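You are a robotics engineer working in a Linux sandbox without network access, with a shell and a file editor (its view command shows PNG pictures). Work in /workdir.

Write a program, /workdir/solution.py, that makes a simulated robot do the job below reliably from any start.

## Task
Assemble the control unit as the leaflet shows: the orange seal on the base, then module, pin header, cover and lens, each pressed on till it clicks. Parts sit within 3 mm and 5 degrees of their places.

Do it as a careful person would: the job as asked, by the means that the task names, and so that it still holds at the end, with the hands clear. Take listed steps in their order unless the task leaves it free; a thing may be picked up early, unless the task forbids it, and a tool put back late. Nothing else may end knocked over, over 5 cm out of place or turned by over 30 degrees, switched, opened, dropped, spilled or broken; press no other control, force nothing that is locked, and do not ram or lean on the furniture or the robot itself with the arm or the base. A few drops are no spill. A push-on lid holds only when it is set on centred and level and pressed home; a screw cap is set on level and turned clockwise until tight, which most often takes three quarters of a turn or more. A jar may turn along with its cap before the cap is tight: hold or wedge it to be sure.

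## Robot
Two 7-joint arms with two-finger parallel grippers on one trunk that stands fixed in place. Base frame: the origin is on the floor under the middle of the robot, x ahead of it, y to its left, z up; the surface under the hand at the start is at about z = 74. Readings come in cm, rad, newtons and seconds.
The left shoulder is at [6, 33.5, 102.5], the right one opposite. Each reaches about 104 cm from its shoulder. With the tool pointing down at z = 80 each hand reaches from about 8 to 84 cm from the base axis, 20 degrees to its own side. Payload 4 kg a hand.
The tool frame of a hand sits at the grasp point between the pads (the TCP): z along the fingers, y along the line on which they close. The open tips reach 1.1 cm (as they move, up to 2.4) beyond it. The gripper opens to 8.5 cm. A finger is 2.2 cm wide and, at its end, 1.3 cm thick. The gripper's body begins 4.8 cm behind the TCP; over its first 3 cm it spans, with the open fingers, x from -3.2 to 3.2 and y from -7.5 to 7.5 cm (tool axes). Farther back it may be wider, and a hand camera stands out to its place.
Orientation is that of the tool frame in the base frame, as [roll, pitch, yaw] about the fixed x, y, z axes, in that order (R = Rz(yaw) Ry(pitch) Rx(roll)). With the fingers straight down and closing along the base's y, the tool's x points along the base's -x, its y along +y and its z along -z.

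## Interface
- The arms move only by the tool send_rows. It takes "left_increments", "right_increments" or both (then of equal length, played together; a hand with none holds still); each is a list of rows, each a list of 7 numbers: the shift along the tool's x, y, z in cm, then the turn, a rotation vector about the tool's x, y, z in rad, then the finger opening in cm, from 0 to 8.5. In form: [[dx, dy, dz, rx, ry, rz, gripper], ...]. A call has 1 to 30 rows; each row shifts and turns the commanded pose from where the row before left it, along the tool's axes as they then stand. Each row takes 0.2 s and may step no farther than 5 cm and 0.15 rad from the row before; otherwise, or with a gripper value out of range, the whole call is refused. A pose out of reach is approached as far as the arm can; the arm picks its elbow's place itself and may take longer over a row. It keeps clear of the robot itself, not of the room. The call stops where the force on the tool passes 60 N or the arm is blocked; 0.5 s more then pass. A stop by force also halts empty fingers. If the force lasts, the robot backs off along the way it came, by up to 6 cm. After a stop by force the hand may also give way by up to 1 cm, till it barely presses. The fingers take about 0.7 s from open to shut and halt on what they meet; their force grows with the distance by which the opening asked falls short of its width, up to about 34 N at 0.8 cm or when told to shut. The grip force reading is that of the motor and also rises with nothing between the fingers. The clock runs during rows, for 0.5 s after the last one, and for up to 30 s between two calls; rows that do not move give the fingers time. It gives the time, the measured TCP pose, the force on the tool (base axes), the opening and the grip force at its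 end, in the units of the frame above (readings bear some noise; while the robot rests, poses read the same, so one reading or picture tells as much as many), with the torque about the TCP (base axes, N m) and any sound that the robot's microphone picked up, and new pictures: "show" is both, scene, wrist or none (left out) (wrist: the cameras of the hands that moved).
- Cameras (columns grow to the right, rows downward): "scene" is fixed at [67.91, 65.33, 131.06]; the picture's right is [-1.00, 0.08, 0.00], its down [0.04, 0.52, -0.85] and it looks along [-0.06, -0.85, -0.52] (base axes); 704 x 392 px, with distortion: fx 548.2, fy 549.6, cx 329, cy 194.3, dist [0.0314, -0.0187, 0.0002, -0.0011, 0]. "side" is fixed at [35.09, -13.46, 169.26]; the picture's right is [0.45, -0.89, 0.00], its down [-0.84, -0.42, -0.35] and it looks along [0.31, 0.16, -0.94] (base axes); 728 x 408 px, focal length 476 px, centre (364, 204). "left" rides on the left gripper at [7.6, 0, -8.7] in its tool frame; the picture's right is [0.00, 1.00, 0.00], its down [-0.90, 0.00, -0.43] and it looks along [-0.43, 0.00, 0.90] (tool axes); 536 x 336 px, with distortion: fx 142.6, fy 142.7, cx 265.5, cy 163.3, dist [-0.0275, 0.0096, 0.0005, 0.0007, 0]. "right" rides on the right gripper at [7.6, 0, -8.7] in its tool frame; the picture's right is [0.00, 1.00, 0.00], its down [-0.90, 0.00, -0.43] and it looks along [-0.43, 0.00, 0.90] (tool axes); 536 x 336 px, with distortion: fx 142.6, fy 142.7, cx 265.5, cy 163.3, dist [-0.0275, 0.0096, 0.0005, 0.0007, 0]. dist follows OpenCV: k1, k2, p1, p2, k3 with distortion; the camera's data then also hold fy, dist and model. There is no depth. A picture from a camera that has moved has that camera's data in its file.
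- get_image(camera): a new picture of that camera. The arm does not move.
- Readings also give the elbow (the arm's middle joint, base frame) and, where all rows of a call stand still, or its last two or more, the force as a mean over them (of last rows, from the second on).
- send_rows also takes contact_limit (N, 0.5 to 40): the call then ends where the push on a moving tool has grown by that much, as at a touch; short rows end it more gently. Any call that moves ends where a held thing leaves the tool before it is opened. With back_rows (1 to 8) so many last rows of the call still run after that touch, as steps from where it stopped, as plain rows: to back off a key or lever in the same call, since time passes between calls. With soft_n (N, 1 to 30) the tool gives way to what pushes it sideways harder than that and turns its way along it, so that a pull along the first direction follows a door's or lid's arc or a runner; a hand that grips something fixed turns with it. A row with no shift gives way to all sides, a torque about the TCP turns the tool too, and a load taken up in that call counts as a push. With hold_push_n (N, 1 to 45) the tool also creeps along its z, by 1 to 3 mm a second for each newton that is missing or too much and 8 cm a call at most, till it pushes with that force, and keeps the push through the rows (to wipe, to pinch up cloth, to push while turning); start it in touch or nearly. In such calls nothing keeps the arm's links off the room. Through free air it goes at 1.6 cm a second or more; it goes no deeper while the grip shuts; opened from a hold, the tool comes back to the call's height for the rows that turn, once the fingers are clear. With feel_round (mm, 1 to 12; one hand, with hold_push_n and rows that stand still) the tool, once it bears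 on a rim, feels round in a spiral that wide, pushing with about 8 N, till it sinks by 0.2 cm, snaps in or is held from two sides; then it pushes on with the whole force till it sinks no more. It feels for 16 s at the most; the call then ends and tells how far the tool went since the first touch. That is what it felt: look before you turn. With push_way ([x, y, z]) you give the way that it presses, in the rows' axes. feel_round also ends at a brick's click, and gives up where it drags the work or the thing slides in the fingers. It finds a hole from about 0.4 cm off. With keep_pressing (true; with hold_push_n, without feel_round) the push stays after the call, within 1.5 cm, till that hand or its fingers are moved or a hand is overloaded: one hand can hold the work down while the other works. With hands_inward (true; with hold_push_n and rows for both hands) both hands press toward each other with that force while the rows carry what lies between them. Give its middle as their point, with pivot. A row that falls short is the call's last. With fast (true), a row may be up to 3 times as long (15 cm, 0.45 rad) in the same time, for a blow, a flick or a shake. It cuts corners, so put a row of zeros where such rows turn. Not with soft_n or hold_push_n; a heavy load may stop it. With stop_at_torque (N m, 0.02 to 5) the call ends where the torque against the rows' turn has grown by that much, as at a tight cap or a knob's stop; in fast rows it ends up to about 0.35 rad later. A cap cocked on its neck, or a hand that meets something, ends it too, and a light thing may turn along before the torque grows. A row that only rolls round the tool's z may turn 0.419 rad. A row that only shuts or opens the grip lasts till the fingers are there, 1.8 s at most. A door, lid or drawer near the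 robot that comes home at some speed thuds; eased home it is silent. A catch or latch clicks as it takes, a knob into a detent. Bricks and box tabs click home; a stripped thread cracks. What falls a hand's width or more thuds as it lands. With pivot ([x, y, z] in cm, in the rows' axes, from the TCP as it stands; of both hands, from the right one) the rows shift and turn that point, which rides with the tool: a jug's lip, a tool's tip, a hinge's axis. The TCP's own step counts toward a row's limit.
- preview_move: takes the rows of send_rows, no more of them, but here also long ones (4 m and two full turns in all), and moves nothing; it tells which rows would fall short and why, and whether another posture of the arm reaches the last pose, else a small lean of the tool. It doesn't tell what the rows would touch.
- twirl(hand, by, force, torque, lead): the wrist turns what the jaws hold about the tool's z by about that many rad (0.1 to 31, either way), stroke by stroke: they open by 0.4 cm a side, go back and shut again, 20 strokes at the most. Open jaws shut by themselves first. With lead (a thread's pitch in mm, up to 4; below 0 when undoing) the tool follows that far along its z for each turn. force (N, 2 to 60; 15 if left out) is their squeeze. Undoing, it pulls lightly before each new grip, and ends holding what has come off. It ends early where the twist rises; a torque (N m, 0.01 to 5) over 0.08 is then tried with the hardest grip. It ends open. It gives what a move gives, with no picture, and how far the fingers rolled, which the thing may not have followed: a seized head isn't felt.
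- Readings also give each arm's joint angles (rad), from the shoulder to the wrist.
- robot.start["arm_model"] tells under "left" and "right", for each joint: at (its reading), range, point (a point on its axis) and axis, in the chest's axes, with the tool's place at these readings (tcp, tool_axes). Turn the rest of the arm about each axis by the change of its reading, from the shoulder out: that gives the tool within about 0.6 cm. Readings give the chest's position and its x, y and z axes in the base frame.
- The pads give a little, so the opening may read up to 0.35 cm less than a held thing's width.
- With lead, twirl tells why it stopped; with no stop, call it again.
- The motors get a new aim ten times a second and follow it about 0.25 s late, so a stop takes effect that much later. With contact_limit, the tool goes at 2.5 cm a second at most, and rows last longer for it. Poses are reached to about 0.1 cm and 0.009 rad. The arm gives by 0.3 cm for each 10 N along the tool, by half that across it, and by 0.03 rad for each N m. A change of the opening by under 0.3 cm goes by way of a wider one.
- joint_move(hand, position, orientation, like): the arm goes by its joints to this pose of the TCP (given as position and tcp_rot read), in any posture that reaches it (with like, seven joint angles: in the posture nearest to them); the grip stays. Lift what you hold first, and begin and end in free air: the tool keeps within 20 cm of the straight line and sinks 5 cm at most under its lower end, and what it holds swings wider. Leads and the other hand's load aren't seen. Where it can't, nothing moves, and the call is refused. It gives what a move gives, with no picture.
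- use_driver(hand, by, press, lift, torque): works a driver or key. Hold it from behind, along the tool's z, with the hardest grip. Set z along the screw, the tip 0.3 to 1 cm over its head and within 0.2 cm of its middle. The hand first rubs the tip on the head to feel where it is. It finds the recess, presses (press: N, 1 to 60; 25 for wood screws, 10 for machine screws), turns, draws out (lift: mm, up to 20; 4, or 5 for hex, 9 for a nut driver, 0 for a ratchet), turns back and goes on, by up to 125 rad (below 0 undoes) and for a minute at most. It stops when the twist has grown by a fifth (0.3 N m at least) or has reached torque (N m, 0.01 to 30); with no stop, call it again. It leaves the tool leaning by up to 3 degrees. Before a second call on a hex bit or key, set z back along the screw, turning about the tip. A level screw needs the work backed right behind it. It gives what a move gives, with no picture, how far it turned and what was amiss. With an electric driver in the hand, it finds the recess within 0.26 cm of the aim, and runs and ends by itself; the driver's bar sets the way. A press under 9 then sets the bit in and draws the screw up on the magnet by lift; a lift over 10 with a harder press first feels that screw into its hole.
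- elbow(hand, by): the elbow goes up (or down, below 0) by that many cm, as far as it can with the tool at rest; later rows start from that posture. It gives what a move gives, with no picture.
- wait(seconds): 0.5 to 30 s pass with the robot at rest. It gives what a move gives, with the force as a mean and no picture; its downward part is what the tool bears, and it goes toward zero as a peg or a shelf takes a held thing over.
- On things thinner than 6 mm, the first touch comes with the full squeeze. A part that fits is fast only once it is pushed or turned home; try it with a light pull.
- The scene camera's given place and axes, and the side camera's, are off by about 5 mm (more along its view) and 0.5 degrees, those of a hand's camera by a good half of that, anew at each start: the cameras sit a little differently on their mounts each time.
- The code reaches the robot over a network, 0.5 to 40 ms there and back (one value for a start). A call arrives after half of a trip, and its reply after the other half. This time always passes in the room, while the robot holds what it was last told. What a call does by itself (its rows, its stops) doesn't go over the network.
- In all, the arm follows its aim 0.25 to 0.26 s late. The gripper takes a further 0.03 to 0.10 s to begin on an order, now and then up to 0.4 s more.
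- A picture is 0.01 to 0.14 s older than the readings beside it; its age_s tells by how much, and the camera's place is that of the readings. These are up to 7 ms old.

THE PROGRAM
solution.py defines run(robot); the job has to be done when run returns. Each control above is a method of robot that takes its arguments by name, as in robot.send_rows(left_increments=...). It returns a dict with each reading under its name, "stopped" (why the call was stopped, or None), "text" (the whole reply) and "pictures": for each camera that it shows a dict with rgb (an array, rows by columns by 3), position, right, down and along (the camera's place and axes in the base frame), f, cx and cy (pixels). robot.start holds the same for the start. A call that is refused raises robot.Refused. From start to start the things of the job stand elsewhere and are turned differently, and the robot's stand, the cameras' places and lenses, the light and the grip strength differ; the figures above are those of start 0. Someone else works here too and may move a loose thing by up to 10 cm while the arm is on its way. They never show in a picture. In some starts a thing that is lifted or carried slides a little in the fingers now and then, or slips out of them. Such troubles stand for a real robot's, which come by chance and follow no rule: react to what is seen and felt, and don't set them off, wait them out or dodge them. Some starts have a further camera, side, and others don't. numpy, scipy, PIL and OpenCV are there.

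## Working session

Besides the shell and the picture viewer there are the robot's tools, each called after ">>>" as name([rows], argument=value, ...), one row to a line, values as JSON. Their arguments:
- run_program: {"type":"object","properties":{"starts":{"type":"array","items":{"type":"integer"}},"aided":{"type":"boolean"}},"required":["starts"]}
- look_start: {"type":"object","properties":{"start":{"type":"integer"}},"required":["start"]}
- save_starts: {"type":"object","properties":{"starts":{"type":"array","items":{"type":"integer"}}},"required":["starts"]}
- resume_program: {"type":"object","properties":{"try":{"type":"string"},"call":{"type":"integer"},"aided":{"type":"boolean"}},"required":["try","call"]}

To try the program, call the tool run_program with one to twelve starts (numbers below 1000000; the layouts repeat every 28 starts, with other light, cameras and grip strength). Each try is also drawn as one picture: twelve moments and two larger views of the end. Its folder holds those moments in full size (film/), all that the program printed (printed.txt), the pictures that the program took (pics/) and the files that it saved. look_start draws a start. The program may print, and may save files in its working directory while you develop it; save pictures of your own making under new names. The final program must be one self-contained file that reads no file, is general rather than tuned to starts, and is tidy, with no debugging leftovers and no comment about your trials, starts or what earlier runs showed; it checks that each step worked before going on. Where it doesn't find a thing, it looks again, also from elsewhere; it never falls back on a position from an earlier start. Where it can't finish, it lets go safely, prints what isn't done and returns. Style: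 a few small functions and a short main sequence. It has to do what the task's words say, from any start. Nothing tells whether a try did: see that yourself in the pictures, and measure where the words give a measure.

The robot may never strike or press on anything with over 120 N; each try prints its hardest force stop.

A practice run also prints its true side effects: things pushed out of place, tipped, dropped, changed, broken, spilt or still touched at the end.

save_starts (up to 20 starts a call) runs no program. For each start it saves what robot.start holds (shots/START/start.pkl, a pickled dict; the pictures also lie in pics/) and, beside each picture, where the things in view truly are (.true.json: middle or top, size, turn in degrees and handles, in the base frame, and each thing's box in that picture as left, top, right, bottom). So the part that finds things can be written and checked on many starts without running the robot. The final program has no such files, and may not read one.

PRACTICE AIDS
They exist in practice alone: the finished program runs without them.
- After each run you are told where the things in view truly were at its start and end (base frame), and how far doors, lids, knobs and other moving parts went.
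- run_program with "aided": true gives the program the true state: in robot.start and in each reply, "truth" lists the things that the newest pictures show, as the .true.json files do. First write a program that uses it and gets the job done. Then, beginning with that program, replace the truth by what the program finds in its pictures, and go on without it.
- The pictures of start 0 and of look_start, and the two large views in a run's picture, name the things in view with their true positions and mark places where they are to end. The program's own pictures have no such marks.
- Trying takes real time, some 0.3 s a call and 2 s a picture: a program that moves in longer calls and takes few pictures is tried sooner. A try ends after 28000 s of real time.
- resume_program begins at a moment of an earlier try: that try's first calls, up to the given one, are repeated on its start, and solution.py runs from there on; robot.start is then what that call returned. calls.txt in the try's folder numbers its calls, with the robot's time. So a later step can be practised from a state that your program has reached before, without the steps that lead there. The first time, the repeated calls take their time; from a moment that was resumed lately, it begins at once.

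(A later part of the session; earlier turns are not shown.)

>>> run_program(starts=[7084,7085,7086,7087,7088,7089,7090,7091,7092,7093,7094,7103])

```text
start 7084: the program ran to its end; ended at 509 s after 337 calls; force stops 0; side effects: none; picture: runs/064_start7084/film.png
truly, at the start (base frame, cm): housing base middle [56.0, -11.0, 74.7], turned -93.0 degrees; frame seal middle [50.5, 2.8, 74.2], turned 130.0 degrees; driver module middle [65.2, 2.8, 74.8], turned 156.0 degrees; pin header middle [60.0, 15.6, 76.8], turned 126.0 degrees; housing cover middle [71.9, -7.7, 75.5], turned 113.0 degrees; signal lens middle [49.1, -7.5, 74.8], turned -137.0 degrees; seal rest middle [56.5, 13.0, 74.5], turned -90.0 degrees; header stand middle [68.5, 14.0, 74.6], turned -90.0 degrees; lens stand middle [69.5, -24.0, 74.6], turned -90.0 degrees
truly, at the end (base frame, cm): housing base middle [55.9, -10.9, 74.7], turned -94.0 degrees; frame seal middle [55.9, -10.9, 74.7], turned 86.0 degrees; driver module middle [56.0, -9.7, 76.0], turned -94.0 degrees; pin header middle [55.8, -13.6, 76.8], turned -94.0 degrees; housing cover middle [55.9, -10.9, 76.4], turned -94.0 degrees; signal lens middle [56.0, -9.4, 78.2], turned 117.0 degrees
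The control unit is assembled.

start 7085: the program ran to its end; ended at 459 s after 308 calls; force stops 0; side effects: none; picture: runs/064_start7085/film.png
truly, at the start (base frame, cm): housing base middle [56.8, -9.0, 74.7], turned -112.0 degrees; frame seal middle [59.3, 22.5, 74.9], turned -87.0 degrees; driver module middle [63.3, 4.7, 74.8], turned -54.0 degrees; pin header middle [73.2, 2.5, 75.8], turned -35.0 degrees; housing cover middle [48.2, 7.1, 75.5], turned -139.0 degrees; signal lens middle [68.4, -5.3, 74.8], turned 40.0 degrees; seal rest middle [55.7, 24.7, 74.5], turned -96.0 degrees; lens stand middle [69.5, -14.0, 74.6], turned -90.0 degrees; header stand middle [68.5, 24.0, 74.6], turned -90.0 degrees
truly, at the end (base frame, cm): housing base middle [57.1, -9.0, 74.7], turned -113.0 degrees; frame seal middle [57.1, -9.0, 74.7], turned -113.0 degrees; driver module middle [57.6, -7.9, 76.0], turned -112.0 degrees; pin header middle [56.1, -11.5, 76.8], turned -114.0 degrees; housing cover middle [57.1, -9.0, 76.4], turned -113.0 degrees; signal lens middle [57.7, -7.6, 78.2], turned -20.0 degrees; seal rest middle [55.7, 24.7, 74.5], turned -96.0 degrees; brass stem middle [68.5, -85.5, 77.3], turned -90.0 degrees; header stand middle [68.5, 24.0, 74.6], turned -90.0 degrees
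The control unit is assembled.

start 7086: the program ran to its end; ended at 694 s after 469 calls; force stops 0; side effects: none; picture: runs/064_start7086/film.png
truly, at the start (base frame, cm): housing base middle [48.8, 6.2, 74.7], turned 42.0 degrees; frame seal middle [67.7, 26.2, 74.5], turned 86.0 degrees; driver module middle [65.3, 16.2, 75.0], turned -89.0 degrees; pin header middle [53.9, -9.1, 75.8], turned -119.0 degrees; housing cover middle [67.6, -30.9, 75.5], turned 52.0 degrees; signal lens middle [66.3, -12.0, 74.8], turned -106.0 degrees; seal rest middle [51.5, 18.0, 74.5], turned -90.0 degrees; header stand middle [62.1, 24.4, 74.6], turned -81.0 degrees; lens stand middle [64.5, -19.0, 74.6], turned -90.0 degrees; control unit leaflet middle [86.6, -11.4, 87.3], turned -95.0 degrees
truly, at the end (base frame, cm): housing base middle [49.1, 6.3, 74.7], turned 41.0 degrees; frame seal middle [49.1, 6.2, 74.7], turned 41.0 degrees; driver module middle [48.2, 5.5, 76.0], turned 41.0 degrees; pin header middle [51.2, 8.1, 76.8], turned -139.0 degrees; housing cover middle [49.1, 6.3, 76.4], turned 41.0 degrees; signal lens middle [48.0, 5.3, 78.2], turned -82.0 degrees; header stand middle [62.1, 24.4, 74.6], turned -81.0 degrees; seal rest middle [51.5, 18.0, 74.5], turned -90.0 degrees
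Trying again: the fingers missed the seal.
Trying again: the seal has slipped out of the fingers.
The control unit is assembled.

start 7087: the program ran to its end; ended at 1324 s after 884 calls; force stops 0; side effects: none; picture: runs/064_start7087/film.png
truly, at the start (base frame, cm): housing base middle [45.8, -23.9, 74.7], turned 1.0 degrees; frame seal middle [49.8, 25.7, 74.2], turned 60.0 degrees; driver module middle [49.0, 2.2, 74.8], turned -27.0 degrees; pin header middle [50.4, -4.5, 75.8], turned -6.0 degrees; housing cover middle [57.8, -11.4, 75.5], turned 158.0 degrees; signal lens middle [69.7, -25.7, 74.8], turned 97.0 degrees; lens stand middle [64.5, -24.0, 74.6], turned -90.0 degrees; seal rest middle [51.5, 13.0, 74.5], turned -90.0 degrees; header stand middle [63.5, 14.0, 74.6], turned -90.0 degrees
truly, at the end (base frame, cm): housing base middle [45.8, -24.1, 74.7], turned 1.0 degrees; frame seal middle [45.8, -24.2, 74.7], turned 1.0 degrees; driver module middle [44.6, -24.1, 76.0], turned 1.0 degrees; pin header middle [48.5, -24.1, 76.8], turned 1.0 degrees; housing cover middle [45.8, -24.1, 76.4], turned 1.0 degrees; signal lens middle [44.3, -24.1, 78.2], turned -144.0 degrees; lens stand middle [64.5, -24.0, 74.6], turned -90.0 degrees
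Trying again: the seal has slipped out of the fingers.
Trying again: the seal is no longer where it was.
Trying again: the seal has slipped out of the fingers.
Trying again: the lens has slipped out of the fingers.
Trying again: the lens has slipped out of the fingers.
Trying again: the lens has slipped out of the fingers.
The control unit is assembled.

start 7088: the program ran to its end; ended at 700 s after 456 calls; force stops 0; side effects: none; picture: runs/064_start7088/film.png
truly, at the start (base frame, cm): housing base middle [71.0, -6.4, 74.7], turned -118.0 degrees; frame seal middle [57.7, 26.0, 74.2], turned -121.0 degrees; driver module middle [72.2, 5.0, 75.3], turned -10.0 degrees; pin header middle [58.2, -1.5, 75.8], turned 111.0 degrees; housing cover middle [54.5, -28.5, 75.5], turned -47.0 degrees; signal lens middle [57.8, -17.1, 74.8], turned -1.0 degrees; seal rest middle [56.5, 8.0, 74.5], turned -90.0 degrees; lens stand middle [69.5, -29.0, 74.6], turned -90.0 degrees; header stand middle [68.5, 9.0, 74.6], turned -90.0 degrees
truly, at the end (base frame, cm): housing base middle [71.1, -6.6, 74.7], turned -118.0 degrees; frame seal middle [71.0, -6.5, 74.7], turned 62.0 degrees; driver module middle [71.6, -5.5, 76.0], turned -118.0 degrees; pin header middle [69.8, -8.9, 76.8], turned 62.0 degrees; housing cover middle [71.1, -6.6, 76.4], turned -118.0 degrees; lens stand middle [69.5, -29.0, 74.6], turned -90.0 degrees
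The control unit is assembled.

start 7089: the program ran to its end; ended at 1308 s after 889 calls; force stops 0; side effects: none; picture: runs/064_start7089/film.png
truly, at the start (base frame, cm): housing base middle [49.5, -6.7, 74.7], turned -93.0 degrees; frame seal middle [65.2, 20.4, 74.9], turned 131.0 degrees; driver module middle [64.3, -0.2, 74.8], turned 85.0 degrees; pin header middle [73.3, -5.3, 75.8], turned 83.0 degrees; housing cover middle [55.4, -29.9, 75.5], turned -94.0 degrees; signal lens middle [59.7, -1.7, 74.8], turned 159.0 degrees; lens stand middle [69.5, -19.0, 74.6], turned -90.0 degrees; seal rest middle [56.5, 18.0, 74.5], turned -90.0 degrees; header stand middle [71.0, 16.5, 74.6], turned -81.0 degrees
truly, at the end (base frame, cm): housing base middle [49.6, -6.3, 74.7], turned -92.0 degrees; frame seal middle [49.6, -6.4, 74.7], turned 88.0 degrees; driver module middle [49.7, -5.1, 76.0], turned -91.0 degrees; pin header middle [49.6, -9.0, 76.8], turned -92.0 degrees; housing cover middle [49.6, -6.3, 76.4], turned -92.0 degrees; signal lens middle [49.7, -4.8, 78.2], turned 14.0 degrees; seal rest middle [56.5, 18.0, 74.5], turned -90.0 degrees
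Trying again: the fingers missed the seal.
Trying again: the lens is no longer where it was.
Trying again: the lens has slipped out of the fingers.
The control unit is assembled.

start 7090: the program ran to its end; ended at 486 s after 330 calls; force stops 0; side effects: none; picture: runs/064_start7090/film.png
truly, at the start (base frame, cm): housing base middle [57.9, -5.2, 74.7], turned 177.0 degrees; frame seal middle [58.7, 23.6, 74.2], turned 163.0 degrees; driver module middle [49.3, 11.3, 74.8], turned 91.0 degrees; pin header middle [67.7, -13.2, 75.8], turned -87.0 degrees; housing cover middle [75.3, -4.2, 75.5], turned -133.0 degrees; signal lens middle [54.0, -16.3, 74.8], turned -62.0 degrees; seal rest middle [56.5, 13.0, 74.5], turned -90.0 degrees; header stand middle [68.5, 14.0, 74.6], turned -90.0 degrees; lens stand middle [69.5, -24.0, 74.6], turned -90.0 degrees
truly, at the end (base frame, cm): housing base middle [57.4, -5.3, 74.7], turned 177.0 degrees; frame seal middle [57.5, -5.4, 74.7], turned -3.0 degrees; driver module middle [58.6, -5.4, 76.0], turned 177.0 degrees; pin header middle [54.7, -5.2, 76.8], turned -3.0 degrees; housing cover middle [57.4, -5.3, 76.4], turned 177.0 degrees; signal lens middle [58.9, -5.4, 78.2], turned 99.0 degrees
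The control unit is assembled.

start 7091: the program ran to its end; ended at 866 s after 553 calls; force stops 0; side effects: none; picture: runs/064_start7091/film.png
truly, at the start (base frame, cm): housing base middle [54.6, 8.3, 74.7], turned -11.0 degrees; frame seal middle [69.1, 2.8, 74.2], turned -127.0 degrees; driver module middle [49.3, 18.9, 74.8], turned -135.0 degrees; pin header middle [61.4, -6.9, 75.8], turned 123.0 degrees; housing cover middle [51.4, -18.8, 75.5], turned 37.0 degrees; signal lens middle [59.6, -1.1, 74.8], turned 87.0 degrees; lens stand middle [69.5, -19.0, 74.6], turned -90.0 degrees; seal rest middle [56.5, 18.0, 74.5], turned -90.0 degrees; header stand middle [68.5, 19.0, 74.6], turned -90.0 degrees
truly, at the end (base frame, cm): housing base middle [54.8, 8.2, 74.7], turned -11.0 degrees; frame seal middle [54.8, 8.2, 74.7], turned 169.0 degrees; driver module middle [53.6, 8.5, 76.0], turned -11.0 degrees; pin header middle [57.4, 7.7, 76.8], turned 170.0 degrees; housing cover middle [54.8, 8.2, 76.4], turned -11.0 degrees; signal lens middle [53.3, 8.5, 78.2], turned 135.0 degrees; seal rest middle [56.5, 18.0, 74.5], turned -90.0 degrees
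Trying again: the cover has slipped out of the fingers.
Trying again: the lens has slipped out of the fingers.
Trying again: the lens has slipped out of the fingers.
The control unit is assembled.

start 7092: the program ran to its end; ended at 472 s after 311 calls; force stops 0; side effects: none; picture: runs/064_start7092/film.png
truly, at the start (base frame, cm): housing base middle [58.6, -24.5, 74.7], turned 10.0 degrees; frame seal middle [60.3, 13.6, 75.1], turned -36.0 degrees; driver module middle [61.3, 28.8, 74.8], turned -139.0 degrees; pin header middle [60.9, -7.8, 75.8], turned -112.0 degrees; housing cover middle [67.5, -5.4, 75.5], turned -99.0 degrees; signal lens middle [74.2, -3.9, 74.8], turned 152.0 degrees; seal rest middle [56.6, 14.5, 74.5], turned -92.0 degrees; header stand middle [73.5, 14.0, 74.6], turned -90.0 degrees
truly, at the end (base frame, cm): housing base middle [58.3, -24.8, 74.7], turned 12.0 degrees; frame seal middle [58.3, -24.7, 74.7], turned 12.0 degrees; driver module middle [57.1, -25.0, 76.0], turned 12.0 degrees; pin header middle [60.9, -24.2, 76.8], turned -168.0 degrees; housing cover middle [58.3, -24.8, 76.4], turned 12.0 degrees; signal lens middle [56.8, -25.1, 78.2], turned 0.0 degrees
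The control unit is assembled.

start 7093: the program ran to its end; ended at 521 s after 347 calls; force stops 0; side effects: none; picture: runs/064_start7093/film.png
truly, at the start (base frame, cm): housing base middle [52.9, 10.5, 74.7], turned -59.0 degrees; frame seal middle [53.1, 24.8, 74.2], turned -80.0 degrees; driver module middle [64.6, 7.3, 74.8], turned 107.0 degrees; pin header middle [72.9, 40.8, 75.8], turned 112.0 degrees; housing cover middle [77.9, 1.8, 75.5], turned 17.0 degrees; signal lens middle [56.7, -3.8, 74.8], turned -3.0 degrees; seal rest middle [61.5, 28.0, 74.5], turned -90.0 degrees; header stand middle [73.5, 29.0, 74.6], turned -90.0 degrees; lens stand middle [74.5, -9.0, 74.6], turned -90.0 degrees
truly, at the end (base frame, cm): housing base middle [52.9, 10.5, 74.7], turned -58.0 degrees; frame seal middle [53.0, 10.6, 74.7], turned -58.0 degrees; driver module middle [52.3, 11.5, 76.0], turned -59.0 degrees; pin header middle [54.4, 8.2, 76.8], turned 122.0 degrees; housing cover middle [52.9, 10.5, 76.4], turned -58.0 degrees; signal lens middle [52.2, 11.8, 78.2], turned -77.0 degrees; seal rest middle [61.5, 28.0, 74.5], turned -90.0 degrees; brass stem middle [73.5, -80.5, 77.3], turned -90.0 degrees
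The control unit is assembled.

start 7094: the program ran to its end; ended at 456 s after 310 calls; force stops 0; side effects: none; picture: runs/064_start7094/film.png
truly, at the start (base frame, cm): housing base middle [66.5, -1.0, 74.7], turned 166.0 degrees; frame seal middle [53.0, -8.9, 74.2], turned -48.0 degrees; driver module middle [61.7, 28.5, 74.8], turned -174.0 degrees; pin header middle [58.9, 21.3, 75.8], turned 171.0 degrees; housing cover middle [55.8, -24.2, 75.5], turned 168.0 degrees; signal lens middle [61.8, -35.7, 74.8], turned 137.0 degrees; seal rest middle [56.5, 13.0, 74.5], turned -90.0 degrees; header stand middle [68.5, 14.0, 74.6], turned -90.0 degrees; lens stand middle [69.5, -24.0, 74.6], turned -90.0 degrees
truly, at the end (base frame, cm): housing base middle [66.5, -0.9, 74.7], turned 167.0 degrees; frame seal middle [66.6, -1.0, 74.7], turned -13.0 degrees; driver module middle [67.7, -1.2, 76.0], turned 167.0 degrees; pin header middle [63.9, -0.3, 76.8], turned -13.0 degrees; housing cover middle [66.5, -0.9, 76.4], turned 167.0 degrees; signal lens middle [68.0, -1.2, 78.2], turned -50.0 degrees
The control unit is assembled.

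start 7103: the program ran to its end; ended at 569 s after 389 calls; force stops 0; side effects: none; picture: runs/064_start7103/film.png
truly, at the start (base frame, cm): housing base middle [66.2, 0.8, 74.7], turned 90.0 degrees; frame seal middle [61.0, 27.6, 75.0], turned -107.0 degrees; driver module middle [72.8, 25.1, 75.7], turned -105.0 degrees; pin header middle [72.1, 4.8, 75.8], turned -172.0 degrees; housing cover middle [55.0, 12.1, 75.5], turned -81.0 degrees; signal lens middle [75.4, 1.5, 74.8], turned -115.0 degrees; seal rest middle [61.5, 23.0, 74.5], turned -90.0 degrees; header stand middle [73.4, 24.0, 74.6], turned -87.0 degrees
truly, at the end (base frame, cm): housing base middle [65.9, 0.5, 74.7], turned 90.0 degrees; frame seal middle [65.9, 0.5, 74.7], turned 90.0 degrees; driver module middle [65.9, -0.7, 76.0], turned 89.0 degrees; pin header middle [65.8, 3.2, 76.8], turned 90.0 degrees; housing cover middle [65.9, 0.5, 76.4], turned 90.0 degrees; signal lens middle [65.9, -1.0, 78.2], turned 168.0 degrees; seal rest middle [61.5, 23.0, 74.5], turned -90.0 degrees
The control unit is assembled.
```

View /workdir/runs/064_start7088/film.png

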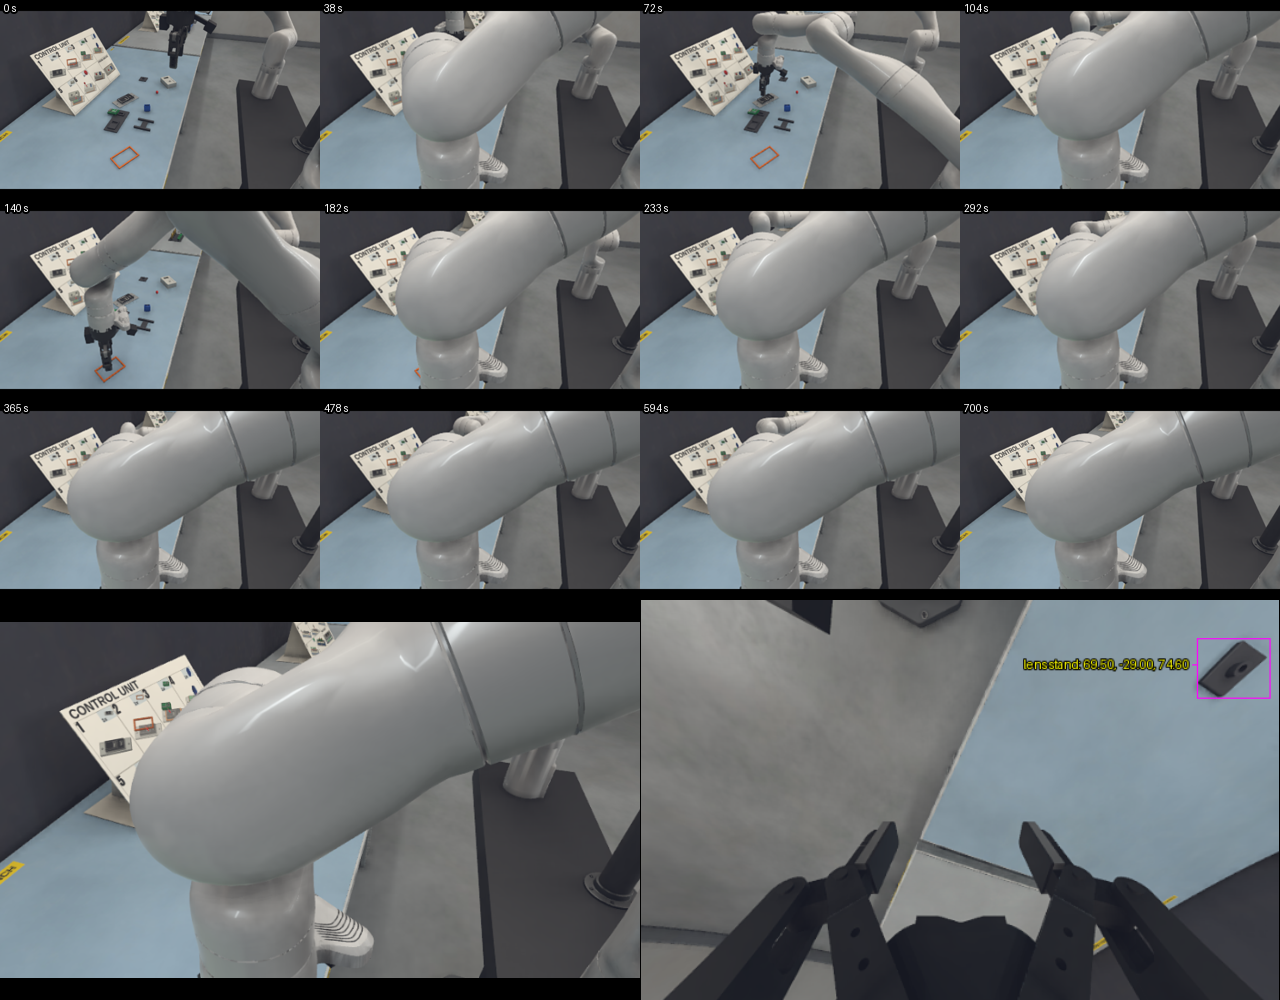

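```bash
cd /workdir && d=runs/064_start7088; ls $d/film; ls $d/pics | grep png | tail -8; tail -32 $d/calls.txt | tr '\n' ';'
```

```text
00_0s.png
01_38s.png
02_72s.png
03_104s.png
04_140s.png
05_182s.png
06_233s.png
07_292s.png
08_365s.png
09_478s.png
10_594s.png
11_700s.png
423_right.png
426_right.png
429_right.png
433_right.png
455_right.png
477_right.png
480_right.png
483_right.png
425 652.2 s send_rows;426 653.8 s send_rows;427 655.3 s send_rows;428 656.8 s send_rows;429 657.7 s send_rows;430 659.6 s send_rows;431 662.0 s send_rows;432 662.7 s send_rows;433 662.7 s get_image;434 666.6 s send_rows;435 667.3 s send_rows;436 667.3 s get_image;437 671.3 s send_rows;438 672.0 s send_rows;439 672.0 s get_image;440 679.0 s send_rows;441 681.1 s send_rows;442 682.4 s send_rows;443 683.1 s send_rows;444 683.8 s send_rows;445 684.5 s send_rows;446 685.2 s send_rows;447 685.9 s send_rows;448 686.8 s send_rows;449 688.1 s send_rows;450 689.2 s send_rows;451 690.7 s send_rows;452 692.0 s send_rows;453 693.5 s send_rows;454 695.6 s send_rows;455 696.7 s send_rows;456 700.4 s send_rows;
```

```bash
cd /workdir && python3 - <<'E'
import cv2,numpy as np
d='runs/064_start7088/pics/'
ims=[]
for k in ['455_right','477_right','480_right','483_right']:
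    im=cv2.imread(d+k+'.png')[70:250,175:355]
    im=cv2.resize(im,None,fx=2.6,fy=2.6,interpolation=cv2.INTER_CUBIC)
    cv2.putText(im,k,(5,18),0,.6,(0,255,255),2); ims.append(im)
cv2.imwrite('/tmp/m7088.png',np.hstack(ims))
E
cat runs/064_start7088/printed.txt
```

```text
The control unit is assembled.
```

View /tmp/m7088.png

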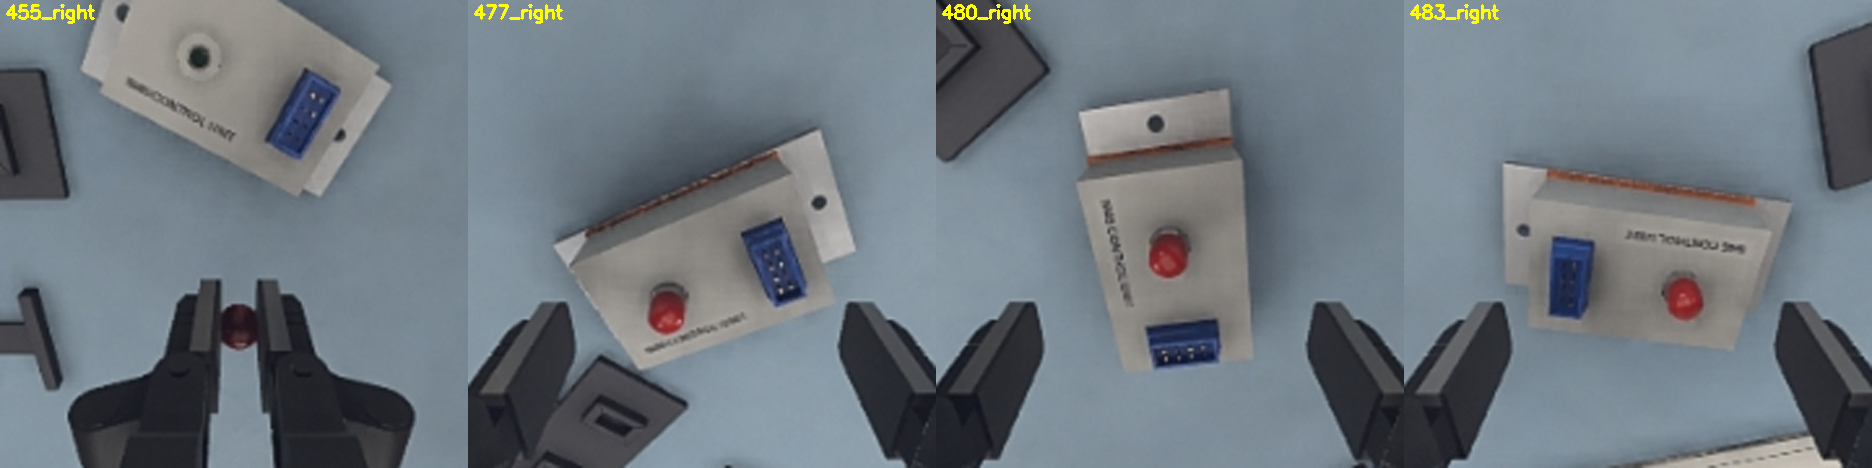

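>>> run_program(starts=[7096,7097,7098,7099,7100,7101,7102,7104,7105,7106,7107,7108])

```text
start 7096: the program ran to its end; ended at 758 s after 506 calls; force stops 0; side effects: none; picture: runs/065_start7096/film.png
truly, at the start (base frame, cm): housing base middle [65.7, -7.7, 74.7], turned 5.0 degrees; frame seal middle [62.3, -17.2, 74.2], turned -157.0 degrees; driver module middle [72.1, 12.0, 75.4], turned 32.0 degrees; pin header middle [76.2, 0.1, 75.8], turned -173.0 degrees; housing cover middle [51.0, -2.4, 75.5], turned -140.0 degrees; signal lens middle [62.7, -34.9, 74.8], turned -161.0 degrees; seal rest middle [56.5, 8.0, 74.5], turned -90.0 degrees; header stand middle [68.9, 12.3, 74.6], turned -109.0 degrees; lens stand middle [69.5, -29.0, 74.6], turned -90.0 degrees
truly, at the end (base frame, cm): housing base middle [65.9, -7.8, 74.7], turned 5.0 degrees; frame seal middle [66.0, -7.9, 74.7], turned -175.0 degrees; driver module middle [64.7, -8.0, 76.0], turned 5.0 degrees; pin header middle [68.6, -7.6, 76.8], turned -175.0 degrees; housing cover middle [65.9, -7.8, 76.4], turned 5.0 degrees; signal lens middle [64.4, -8.0, 78.2], turned -160.0 degrees; lens stand middle [69.5, -29.0, 74.6], turned -90.0 degrees
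Trying again: the fingers missed the seal.
Trying again: a part has come loose.
The control unit is assembled.

start 7097: the program ran to its end; ended at 468 s after 311 calls; force stops 0; side effects: none; picture: runs/065_start7097/film.png
truly, at the start (base frame, cm): housing base middle [57.6, -7.2, 74.7], turned 12.0 degrees; frame seal middle [52.7, -21.2, 74.2], turned 76.0 degrees; driver module middle [70.3, 23.1, 74.8], turned -179.0 degrees; pin header middle [70.0, 1.6, 74.7], turned 93.0 degrees; housing cover middle [60.5, -34.7, 75.5], turned -140.0 degrees; signal lens middle [50.8, 5.8, 74.8], turned -143.0 degrees; seal rest middle [51.5, 13.0, 74.5], turned -90.0 degrees; header stand middle [68.3, 11.2, 74.6], turned -84.0 degrees; lens stand middle [64.5, -24.0, 74.6], turned -90.0 degrees
truly, at the end (base frame, cm): housing base middle [57.7, -6.8, 74.7], turned 11.0 degrees; frame seal middle [57.7, -6.8, 74.7], turned 11.0 degrees; driver module middle [56.5, -7.0, 76.0], turned 10.0 degrees; pin header middle [60.3, -6.3, 76.8], turned -169.0 degrees; housing cover middle [57.7, -6.8, 76.4], turned 11.0 degrees; signal lens middle [56.2, -7.1, 78.2], turned -148.0 degrees; lens stand middle [64.5, -24.0, 74.6], turned -90.0 degrees
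The control unit is assembled.

start 7098: the program ran to its end; ended at 497 s after 339 calls; force stops 0; side effects: none; picture: runs/065_start7098/film.png
truly, at the start (base frame, cm): housing base middle [63.0, -12.4, 74.7], turned 151.0 degrees; frame seal middle [60.5, 22.9, 74.2], turned -171.0 degrees; driver module middle [74.3, -13.9, 74.8], turned -116.0 degrees; pin header middle [48.4, -0.1, 75.8], turned -25.0 degrees; housing cover middle [58.1, -32.2, 75.5], turned -143.0 degrees; signal lens middle [57.5, -25.1, 74.8], turned 19.0 degrees; seal rest middle [56.5, 13.0, 74.5], turned -90.0 degrees; header stand middle [68.5, 14.0, 74.6], turned -90.0 degrees; lens stand middle [69.5, -24.0, 74.6], turned -90.0 degrees
truly, at the end (base frame, cm): housing base middle [63.0, -12.1, 74.7], turned 151.0 degrees; frame seal middle [63.0, -12.2, 74.7], turned 151.0 degrees; driver module middle [64.0, -12.7, 76.0], turned 151.0 degrees; pin header middle [60.6, -10.8, 76.8], turned -29.0 degrees; housing cover middle [63.0, -12.1, 76.4], turned 152.0 degrees; signal lens middle [64.3, -12.9, 78.2], turned 153.0 degrees
The control unit is assembled.

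start 7099: the program ran to its end; ended at 1318 s after 945 calls; force stops 0; side effects: none; picture: runs/065_start7099/film.png
truly, at the start (base frame, cm): housing base middle [57.3, -5.2, 74.7], turned 135.0 degrees; frame seal middle [48.6, 18.2, 74.2], turned -151.0 degrees; driver module middle [69.7, 19.8, 75.3], turned -13.0 degrees; pin header middle [60.2, 30.6, 75.8], turned -127.0 degrees; housing cover middle [60.5, 10.9, 75.5], turned -123.0 degrees; signal lens middle [57.3, -15.2, 74.8], turned 164.0 degrees; seal rest middle [56.5, 23.0, 74.5], turned -90.0 degrees; lens stand middle [69.5, -14.0, 74.6], turned -90.0 degrees; header stand middle [72.7, 19.4, 74.6], turned -95.0 degrees
truly, at the end (base frame, cm): housing base middle [56.5, -4.9, 74.7], turned 131.0 degrees; frame seal middle [56.6, -4.9, 74.7], turned 131.0 degrees; driver module middle [57.3, -5.8, 76.0], turned 130.0 degrees; pin header middle [54.8, -2.9, 76.8], turned 132.0 degrees; housing cover middle [56.5, -4.9, 76.4], turned 132.0 degrees; signal lens middle [57.6, -6.0, 78.2], turned 48.0 degrees; seal rest middle [56.5, 23.0, 74.5], turned -90.0 degrees
Trying again: something is in the way to the lens.
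The control unit is assembled.

start 7100: the program ran to its end; ended at 1088 s after 683 calls; force stops 0; side effects: none; picture: runs/065_start7100/film.png
truly, at the start (base frame, cm): housing base middle [60.6, -2.6, 74.7], turned -179.0 degrees; frame seal middle [78.2, -7.2, 74.2], turned -34.0 degrees; driver module middle [53.9, 7.5, 74.8], turned 68.0 degrees; pin header middle [77.7, -17.8, 75.8], turned -86.0 degrees; housing cover middle [62.7, -12.8, 75.5], turned 162.0 degrees; signal lens middle [70.8, 0.8, 74.8], turned 112.0 degrees; lens stand middle [74.5, -24.0, 74.6], turned -90.0 degrees; seal rest middle [61.5, 13.0, 74.5], turned -90.0 degrees; header stand middle [73.5, 14.0, 74.6], turned -90.0 degrees
truly, at the end (base frame, cm): housing base middle [59.4, -2.8, 74.7], turned 178.0 degrees; frame seal middle [59.5, -2.8, 74.7], turned -2.0 degrees; driver module middle [60.6, -2.9, 76.0], turned 179.0 degrees; pin header middle [56.7, -2.8, 76.8], turned -2.0 degrees; housing cover middle [59.4, -2.8, 76.4], turned 178.0 degrees; signal lens middle [60.9, -2.9, 78.2], turned -167.0 degrees
Trying again: the lens has slipped out of the fingers.
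Trying again: something is in the way to the lens.
Trying again: something is in the way to the lens.
The control unit is assembled.

start 7101: the program ran to its end; ended at 623 s after 412 calls; force stops 0; side effects: none; picture: runs/065_start7101/film.png
truly, at the start (base frame, cm): housing base middle [59.2, -11.7, 74.7], turned 46.0 degrees; frame seal middle [61.4, 35.3, 74.2], turned 44.0 degrees; driver module middle [74.7, 2.6, 74.8], turned -130.0 degrees; pin header middle [75.4, 19.0, 75.8], turned 118.0 degrees; housing cover middle [59.3, 2.1, 75.5], turned -69.0 degrees; signal lens middle [44.4, 2.0, 74.8], turned 62.0 degrees; seal rest middle [56.5, 23.0, 74.5], turned -90.0 degrees; lens stand middle [69.5, -14.0, 74.6], turned -90.0 degrees; header stand middle [68.5, 24.0, 74.6], turned -90.0 degrees
truly, at the end (base frame, cm): housing base middle [59.3, -11.9, 74.7], turned 46.0 degrees; frame seal middle [59.2, -11.9, 74.7], turned 46.0 degrees; driver module middle [58.4, -12.8, 76.0], turned 45.0 degrees; pin header middle [61.1, -10.0, 76.8], turned 45.0 degrees; housing cover middle [59.3, -11.9, 76.4], turned 46.0 degrees; signal lens middle [58.2, -13.0, 78.2], turned 93.0 degrees; seal rest middle [56.5, 23.0, 74.5], turned -90.0 degrees; brass stem middle [68.5, -85.5, 77.3], turned -90.0 degrees; header stand middle [68.5, 24.0, 74.6], turned -90.0 degrees
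The control unit is assembled.

start 7102: the program ran to its end; ended at 510 s after 354 calls; force stops 0; side effects: none; picture: runs/065_start7102/film.png
truly, at the start (base frame, cm): housing base middle [70.1, 2.5, 74.7], turned 1.0 degrees; frame seal middle [54.5, 6.8, 74.2], turned 84.0 degrees; driver module middle [61.5, 35.4, 74.8], turned 70.0 degrees; pin header middle [54.7, 38.2, 75.8], turned 0.0 degrees; housing cover middle [57.1, -6.8, 75.5], turned 142.0 degrees; signal lens middle [66.5, -19.9, 74.8], turned 163.0 degrees; seal rest middle [61.5, 23.0, 74.5], turned -90.0 degrees; header stand middle [73.5, 24.0, 74.6], turned -90.0 degrees; lens stand middle [74.5, -14.0, 74.6], turned -90.0 degrees
truly, at the end (base frame, cm): housing base middle [69.6, 3.1, 74.7], turned 2.0 degrees; frame seal middle [69.6, 3.2, 74.7], turned -178.0 degrees; driver module middle [68.4, 3.1, 76.0], turned 3.0 degrees; pin header middle [72.3, 3.2, 76.8], turned 2.0 degrees; housing cover middle [69.6, 3.1, 76.4], turned 2.0 degrees; signal lens middle [68.1, 3.1, 78.2], turned 115.0 degrees; seal rest middle [61.5, 23.0, 74.5], turned -90.0 degrees
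The control unit is assembled.

start 7104: the program ran to its end; ended at 501 s after 351 calls; force stops 0; side effects: none; picture: runs/065_start7104/film.png
truly, at the start (base frame, cm): housing base middle [61.6, -2.6, 74.7], turned 168.0 degrees; frame seal middle [48.6, -4.7, 74.2], turned -104.0 degrees; driver module middle [76.8, -7.1, 74.8], turned -76.0 degrees; pin header middle [54.7, 5.9, 75.8], turned 141.0 degrees; housing cover middle [60.7, -15.0, 75.5], turned -39.0 degrees; signal lens middle [58.9, -29.0, 74.8], turned -116.0 degrees; seal rest middle [56.5, 13.0, 74.5], turned -90.0 degrees; header stand middle [68.5, 14.0, 74.6], turned -90.0 degrees; lens stand middle [69.5, -24.0, 74.6], turned -90.0 degrees
truly, at the end (base frame, cm): housing base middle [66.3, -6.6, 74.7], turned 168.0 degrees; frame seal middle [66.3, -6.5, 74.7], turned -12.0 degrees; driver module middle [67.4, -6.8, 76.0], turned 168.0 degrees; pin header middle [63.6, -6.0, 76.8], turned 168.0 degrees; housing cover middle [66.3, -6.6, 76.4], turned 167.0 degrees; signal lens middle [67.7, -6.9, 78.2], turned 47.0 degrees
The control unit is assembled.

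start 7105: the program ran to its end; ended at 539 s after 352 calls; force stops 0; side effects: none; picture: runs/065_start7105/film.png
truly, at the start (base frame, cm): housing base middle [53.3, -9.3, 74.7], turned -107.0 degrees; frame seal middle [58.8, 5.5, 74.2], turned 145.0 degrees; driver module middle [78.4, -4.0, 74.8], turned -114.0 degrees; pin header middle [67.8, 30.3, 75.8], turned -161.0 degrees; housing cover middle [66.3, -15.6, 75.5], turned -100.0 degrees; signal lens middle [70.0, 2.2, 74.8], turned 82.0 degrees; seal rest middle [61.5, 18.0, 74.5], turned -90.0 degrees; header stand middle [73.5, 19.0, 74.6], turned -90.0 degrees; lens stand middle [74.5, -19.0, 74.6], turned -90.0 degrees
truly, at the end (base frame, cm): housing base middle [53.3, -9.5, 74.7], turned -107.0 degrees; frame seal middle [53.3, -9.4, 74.7], turned 73.0 degrees; driver module middle [53.6, -8.3, 76.0], turned -107.0 degrees; pin header middle [52.5, -12.0, 76.8], turned 72.0 degrees; housing cover middle [53.3, -9.5, 76.4], turned -108.0 degrees; signal lens middle [53.7, -8.0, 78.2], turned -22.0 degrees
The control unit is assembled.

start 7106: the program ran to its end; ended at 465 s after 317 calls; force stops 0; side effects: none; picture: runs/065_start7106/film.png
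truly, at the start (base frame, cm): housing base middle [63.5, 1.8, 74.7], turned 176.0 degrees; frame seal middle [62.5, 21.0, 74.7], turned 117.0 degrees; driver module middle [73.3, -11.5, 74.8], turned -74.0 degrees; pin header middle [78.6, 32.3, 75.8], turned 179.0 degrees; housing cover middle [67.4, -22.1, 75.5], turned 162.0 degrees; signal lens middle [68.4, -4.5, 74.8], turned 42.0 degrees; seal rest middle [64.3, 14.2, 74.5], turned -71.0 degrees; header stand middle [78.5, 14.0, 74.6], turned -90.0 degrees; lens stand middle [79.5, -24.0, 74.6], turned -90.0 degrees
truly, at the end (base frame, cm): housing base middle [63.9, 2.3, 74.7], turned 176.0 degrees; frame seal middle [63.8, 2.3, 74.7], turned 176.0 degrees; driver module middle [65.1, 2.2, 76.0], turned 176.0 degrees; pin header middle [61.2, 2.5, 76.8], turned 176.0 degrees; housing cover middle [63.9, 2.3, 76.4], turned 176.0 degrees; signal lens middle [65.4, 2.2, 78.2], turned 97.0 degrees
The control unit is assembled.

start 7107: the program ran to its end; ended at 648 s after 402 calls; force stops 0; side effects: none; picture: runs/065_start7107/film.png
truly, at the start (base frame, cm): housing base middle [66.9, -15.5, 74.7], turned 80.0 degrees; frame seal middle [77.8, 36.2, 74.2], turned -172.0 degrees; driver module middle [58.5, 11.4, 74.8], turned -178.0 degrees; pin header middle [82.8, -0.2, 75.8], turned -152.0 degrees; housing cover middle [61.7, 2.6, 75.5], turned 32.0 degrees; signal lens middle [75.4, -22.5, 74.8], turned 12.0 degrees; seal rest middle [66.5, 23.0, 74.5], turned -90.0 degrees; header stand middle [78.5, 24.0, 74.6], turned -90.0 degrees; lens stand middle [79.5, -14.0, 74.6], turned -90.0 degrees
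truly, at the end (base frame, cm): housing base middle [66.8, -15.5, 74.7], turned 80.0 degrees; frame seal middle [66.8, -15.4, 74.7], turned 80.0 degrees; driver module middle [66.6, -16.6, 76.0], turned 80.0 degrees; pin header middle [67.3, -12.8, 76.8], turned -99.0 degrees; housing cover middle [66.8, -15.5, 76.4], turned 80.0 degrees; signal lens middle [66.6, -16.9, 78.2], turned -25.0 degrees; seal rest middle [66.5, 23.0, 74.5], turned -90.0 degrees
The control unit is assembled.

start 7108: the program ran to its end; ended at 616 s after 403 calls; force stops 0; side effects: none; picture: runs/065_start7108/film.png
truly, at the start (base frame, cm): housing base middle [61.6, -21.9, 74.7], turned -86.0 degrees; frame seal middle [54.2, 2.2, 74.2], turned -43.0 degrees; driver module middle [47.7, 23.7, 75.2], turned 134.0 degrees; pin header middle [66.1, 15.9, 76.4], turned -87.0 degrees; housing cover middle [67.8, -0.9, 75.5], turned 33.0 degrees; signal lens middle [64.2, -10.6, 74.8], turned -60.0 degrees; seal rest middle [52.4, 25.3, 74.5], turned -121.0 degrees; header stand middle [68.3, 14.8, 74.6], turned -121.0 degrees; lens stand middle [69.5, -14.0, 74.6], turned -90.0 degrees
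truly, at the end (base frame, cm): housing base middle [61.6, -21.9, 74.7], turned -86.0 degrees; frame seal middle [61.6, -21.9, 74.7], turned 95.0 degrees; driver module middle [61.5, -20.7, 76.0], turned -85.0 degrees; pin header middle [61.8, -24.5, 76.8], turned -86.0 degrees; housing cover middle [61.6, -21.9, 76.4], turned -85.0 degrees; signal lens middle [61.5, -20.4, 78.2], turned -161.0 degrees; seal rest middle [52.4, 25.3, 74.5], turned -121.0 degrees; brass stem middle [68.5, -85.5, 77.3], turned -90.0 degrees
Trying again: the seal has slipped out of the fingers.
Trying again: the module has slipped out of the fingers.
The control unit is assembled.
```

```bash
cd /workdir && cmp solution.py old/tidy7.py && cmp solution.py runs/065_start7108/solution.py && echo same && grep -n "open(\|truth\|DEV\|STAGE" solution.py; cat > /tmp/meas2.py <<'E'
import numpy as np
R={
7084:[(55.9,-10.9,-94),(55.9,-10.9,86),(56.0,-9.7,-94),(55.8,-13.6,-94),(55.9,-10.9,-94),(56.0,-9.4,0)],
7085:[(57.1,-9.0,-113),(57.1,-9.0,-113),(57.6,-7.9,-112),(56.1,-11.5,-114),(57.1,-9.0,-113),(57.7,-7.6,0)],
7086:[(49.1,6.3,41),(49.1,6.2,41),(48.2,5.5,41),(51.2,8.1,-139),(49.1,6.3,41),(48.0,5.3,0)],
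7087:[(45.8,-24.1,1),(45.8,-24.2,1),(44.6,-24.1,1),(48.5,-24.1,1),(45.8,-24.1,1),(44.3,-24.1,0)],
7088:[(71.1,-6.6,-118),(71.0,-6.5,62),(71.6,-5.5,-118),(69.8,-8.9,62),(71.1,-6.6,-118)],
7089:[(49.6,-6.3,-92),(49.6,-6.4,88),(49.7,-5.1,-91),(49.6,-9.0,-92),(49.6,-6.3,-92),(49.7,-4.8,0)],
7090:[(57.4,-5.3,177),(57.5,-5.4,-3),(58.6,-5.4,177),(54.7,-5.2,-3),(57.4,-5.3,177),(58.9,-5.4,0)],
7091:[(54.8,8.2,-11),(54.8,8.2,169),(53.6,8.5,-11),(57.4,7.7,170),(54.8,8.2,-11),(53.3,8.5,0)],
7092:[(58.3,-24.8,12),(58.3,-24.7,12),(57.1,-25.0,12),(60.9,-24.2,-168),(58.3,-24.8,12),(56.8,-25.1,0)],
7093:[(52.9,10.5,-58),(53.0,10.6,-58),(52.3,11.5,-59),(54.4,8.2,122),(52.9,10.5,-58),(52.2,11.8,0)],
7094:[(66.5,-0.9,167),(66.6,-1.0,-13),(67.7,-1.2,167),(63.9,-0.3,-13),(66.5,-0.9,167),(68.0,-1.2,0)],
7103:[(65.9,0.5,90),(65.9,0.5,90),(65.9,-0.7,89),(65.8,3.2,90),(65.9,0.5,90),(65.9,-1.0,0)],
7096:[(65.9,-7.8,5),(66.0,-7.9,-175),(64.7,-8.0,5),(68.6,-7.6,-175),(65.9,-7.8,5),(64.4,-8.0,0)],
7097:[(57.7,-6.8,11),(57.7,-6.8,11),(56.5,-7.0,10),(60.3,-6.3,-169),(57.7,-6.8,11),(56.2,-7.1,0)],
7098:[(63.0,-12.1,151),(63.0,-12.2,151),(64.0,-12.7,151),(60.6,-10.8,-29),(63.0,-12.1,152),(64.3,-12.9,0)],
7099:[(56.5,-4.9,131),(56.6,-4.9,131),(57.3,-5.8,130),(54.8,-2.9,132),(56.5,-4.9,132),(57.6,-6.0,0)],
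7100:[(59.4,-2.8,178),(59.5,-2.8,-2),(60.6,-2.9,179),(56.7,-2.8,-2),(59.4,-2.8,178),(60.9,-2.9,0)],
7101:[(59.3,-11.9,46),(59.2,-11.9,46),(58.4,-12.8,45),(61.1,-10.0,45),(59.3,-11.9,46),(58.2,-13.0,0)],
7102:[(69.6,3.1,2),(69.6,3.2,-178),(68.4,3.1,3),(72.3,3.2,2),(69.6,3.1,2),(68.1,3.1,0)],
7104:[(66.3,-6.6,168),(66.3,-6.5,-12),(67.4,-6.8,168),(63.6,-6.0,168),(66.3,-6.6,167),(67.7,-6.9,0)],
7105:[(53.3,-9.5,-107),(53.3,-9.4,73),(53.6,-8.3,-107),(52.5,-12.0,72),(53.3,-9.5,-108),(53.7,-8.0,0)],
7106:[(63.9,2.3,176),(63.8,2.3,176),(65.1,2.2,176),(61.2,2.5,176),(63.9,2.3,176),(65.4,2.2,0)],
7107:[(66.8,-15.5,80),(66.8,-15.4,80),(66.6,-16.6,80),(67.3,-12.8,-99),(66.8,-15.5,80),(66.6,-16.9,0)],
7108:[(61.6,-21.9,-86),(61.6,-21.9,95),(61.5,-20.7,-85),(61.8,-24.5,-86),(61.6,-21.9,-85),(61.5,-20.4,0)],
}
seat=[(0,0),(-1.2,0),(2.7,0),(0,0),(-1.5,0)];D=[];A=[]
for s,v in R.items():
    b=v[0];a=np.radians(b[2]);M=np.array([[np.cos(a),np.sin(a)],[-np.sin(a),np.cos(a)]])
    for i,(p,q) in enumerate(zip(v[1:],seat)):
        D.append(10*np.linalg.norm(M@(np.array(p[:2])-b[:2])-q)); per=180 if i in(0,2) else 360
        if i<4:A.append(abs((p[2]-b[2]+per/2)%per-per/2))
print(len(R),max(D),max(A))
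E
python3 /tmp/meas2.py; echo slips; grep -l slipped runs/06[45]_*/printed.txt; echo missed; grep -l missed runs/06[45]_*/printed.txt; echo way; grep -l "in the way" runs/06[45]_*/printed.txt; grep -l "No click" runs/06[45]_*/printed.txt
```

```text
same
24 1.414213562373109 1.0
slips
runs/064_start7086/printed.txt
runs/064_start7087/printed.txt
runs/064_start7089/printed.txt
runs/064_start7091/printed.txt
runs/065_start7100/printed.txt
runs/065_start7108/printed.txt
missed
runs/064_start7086/printed.txt
runs/064_start7089/printed.txt
runs/065_start7096/printed.txt
way
runs/065_start7099/printed.txt
runs/065_start7100/printed.txt
```

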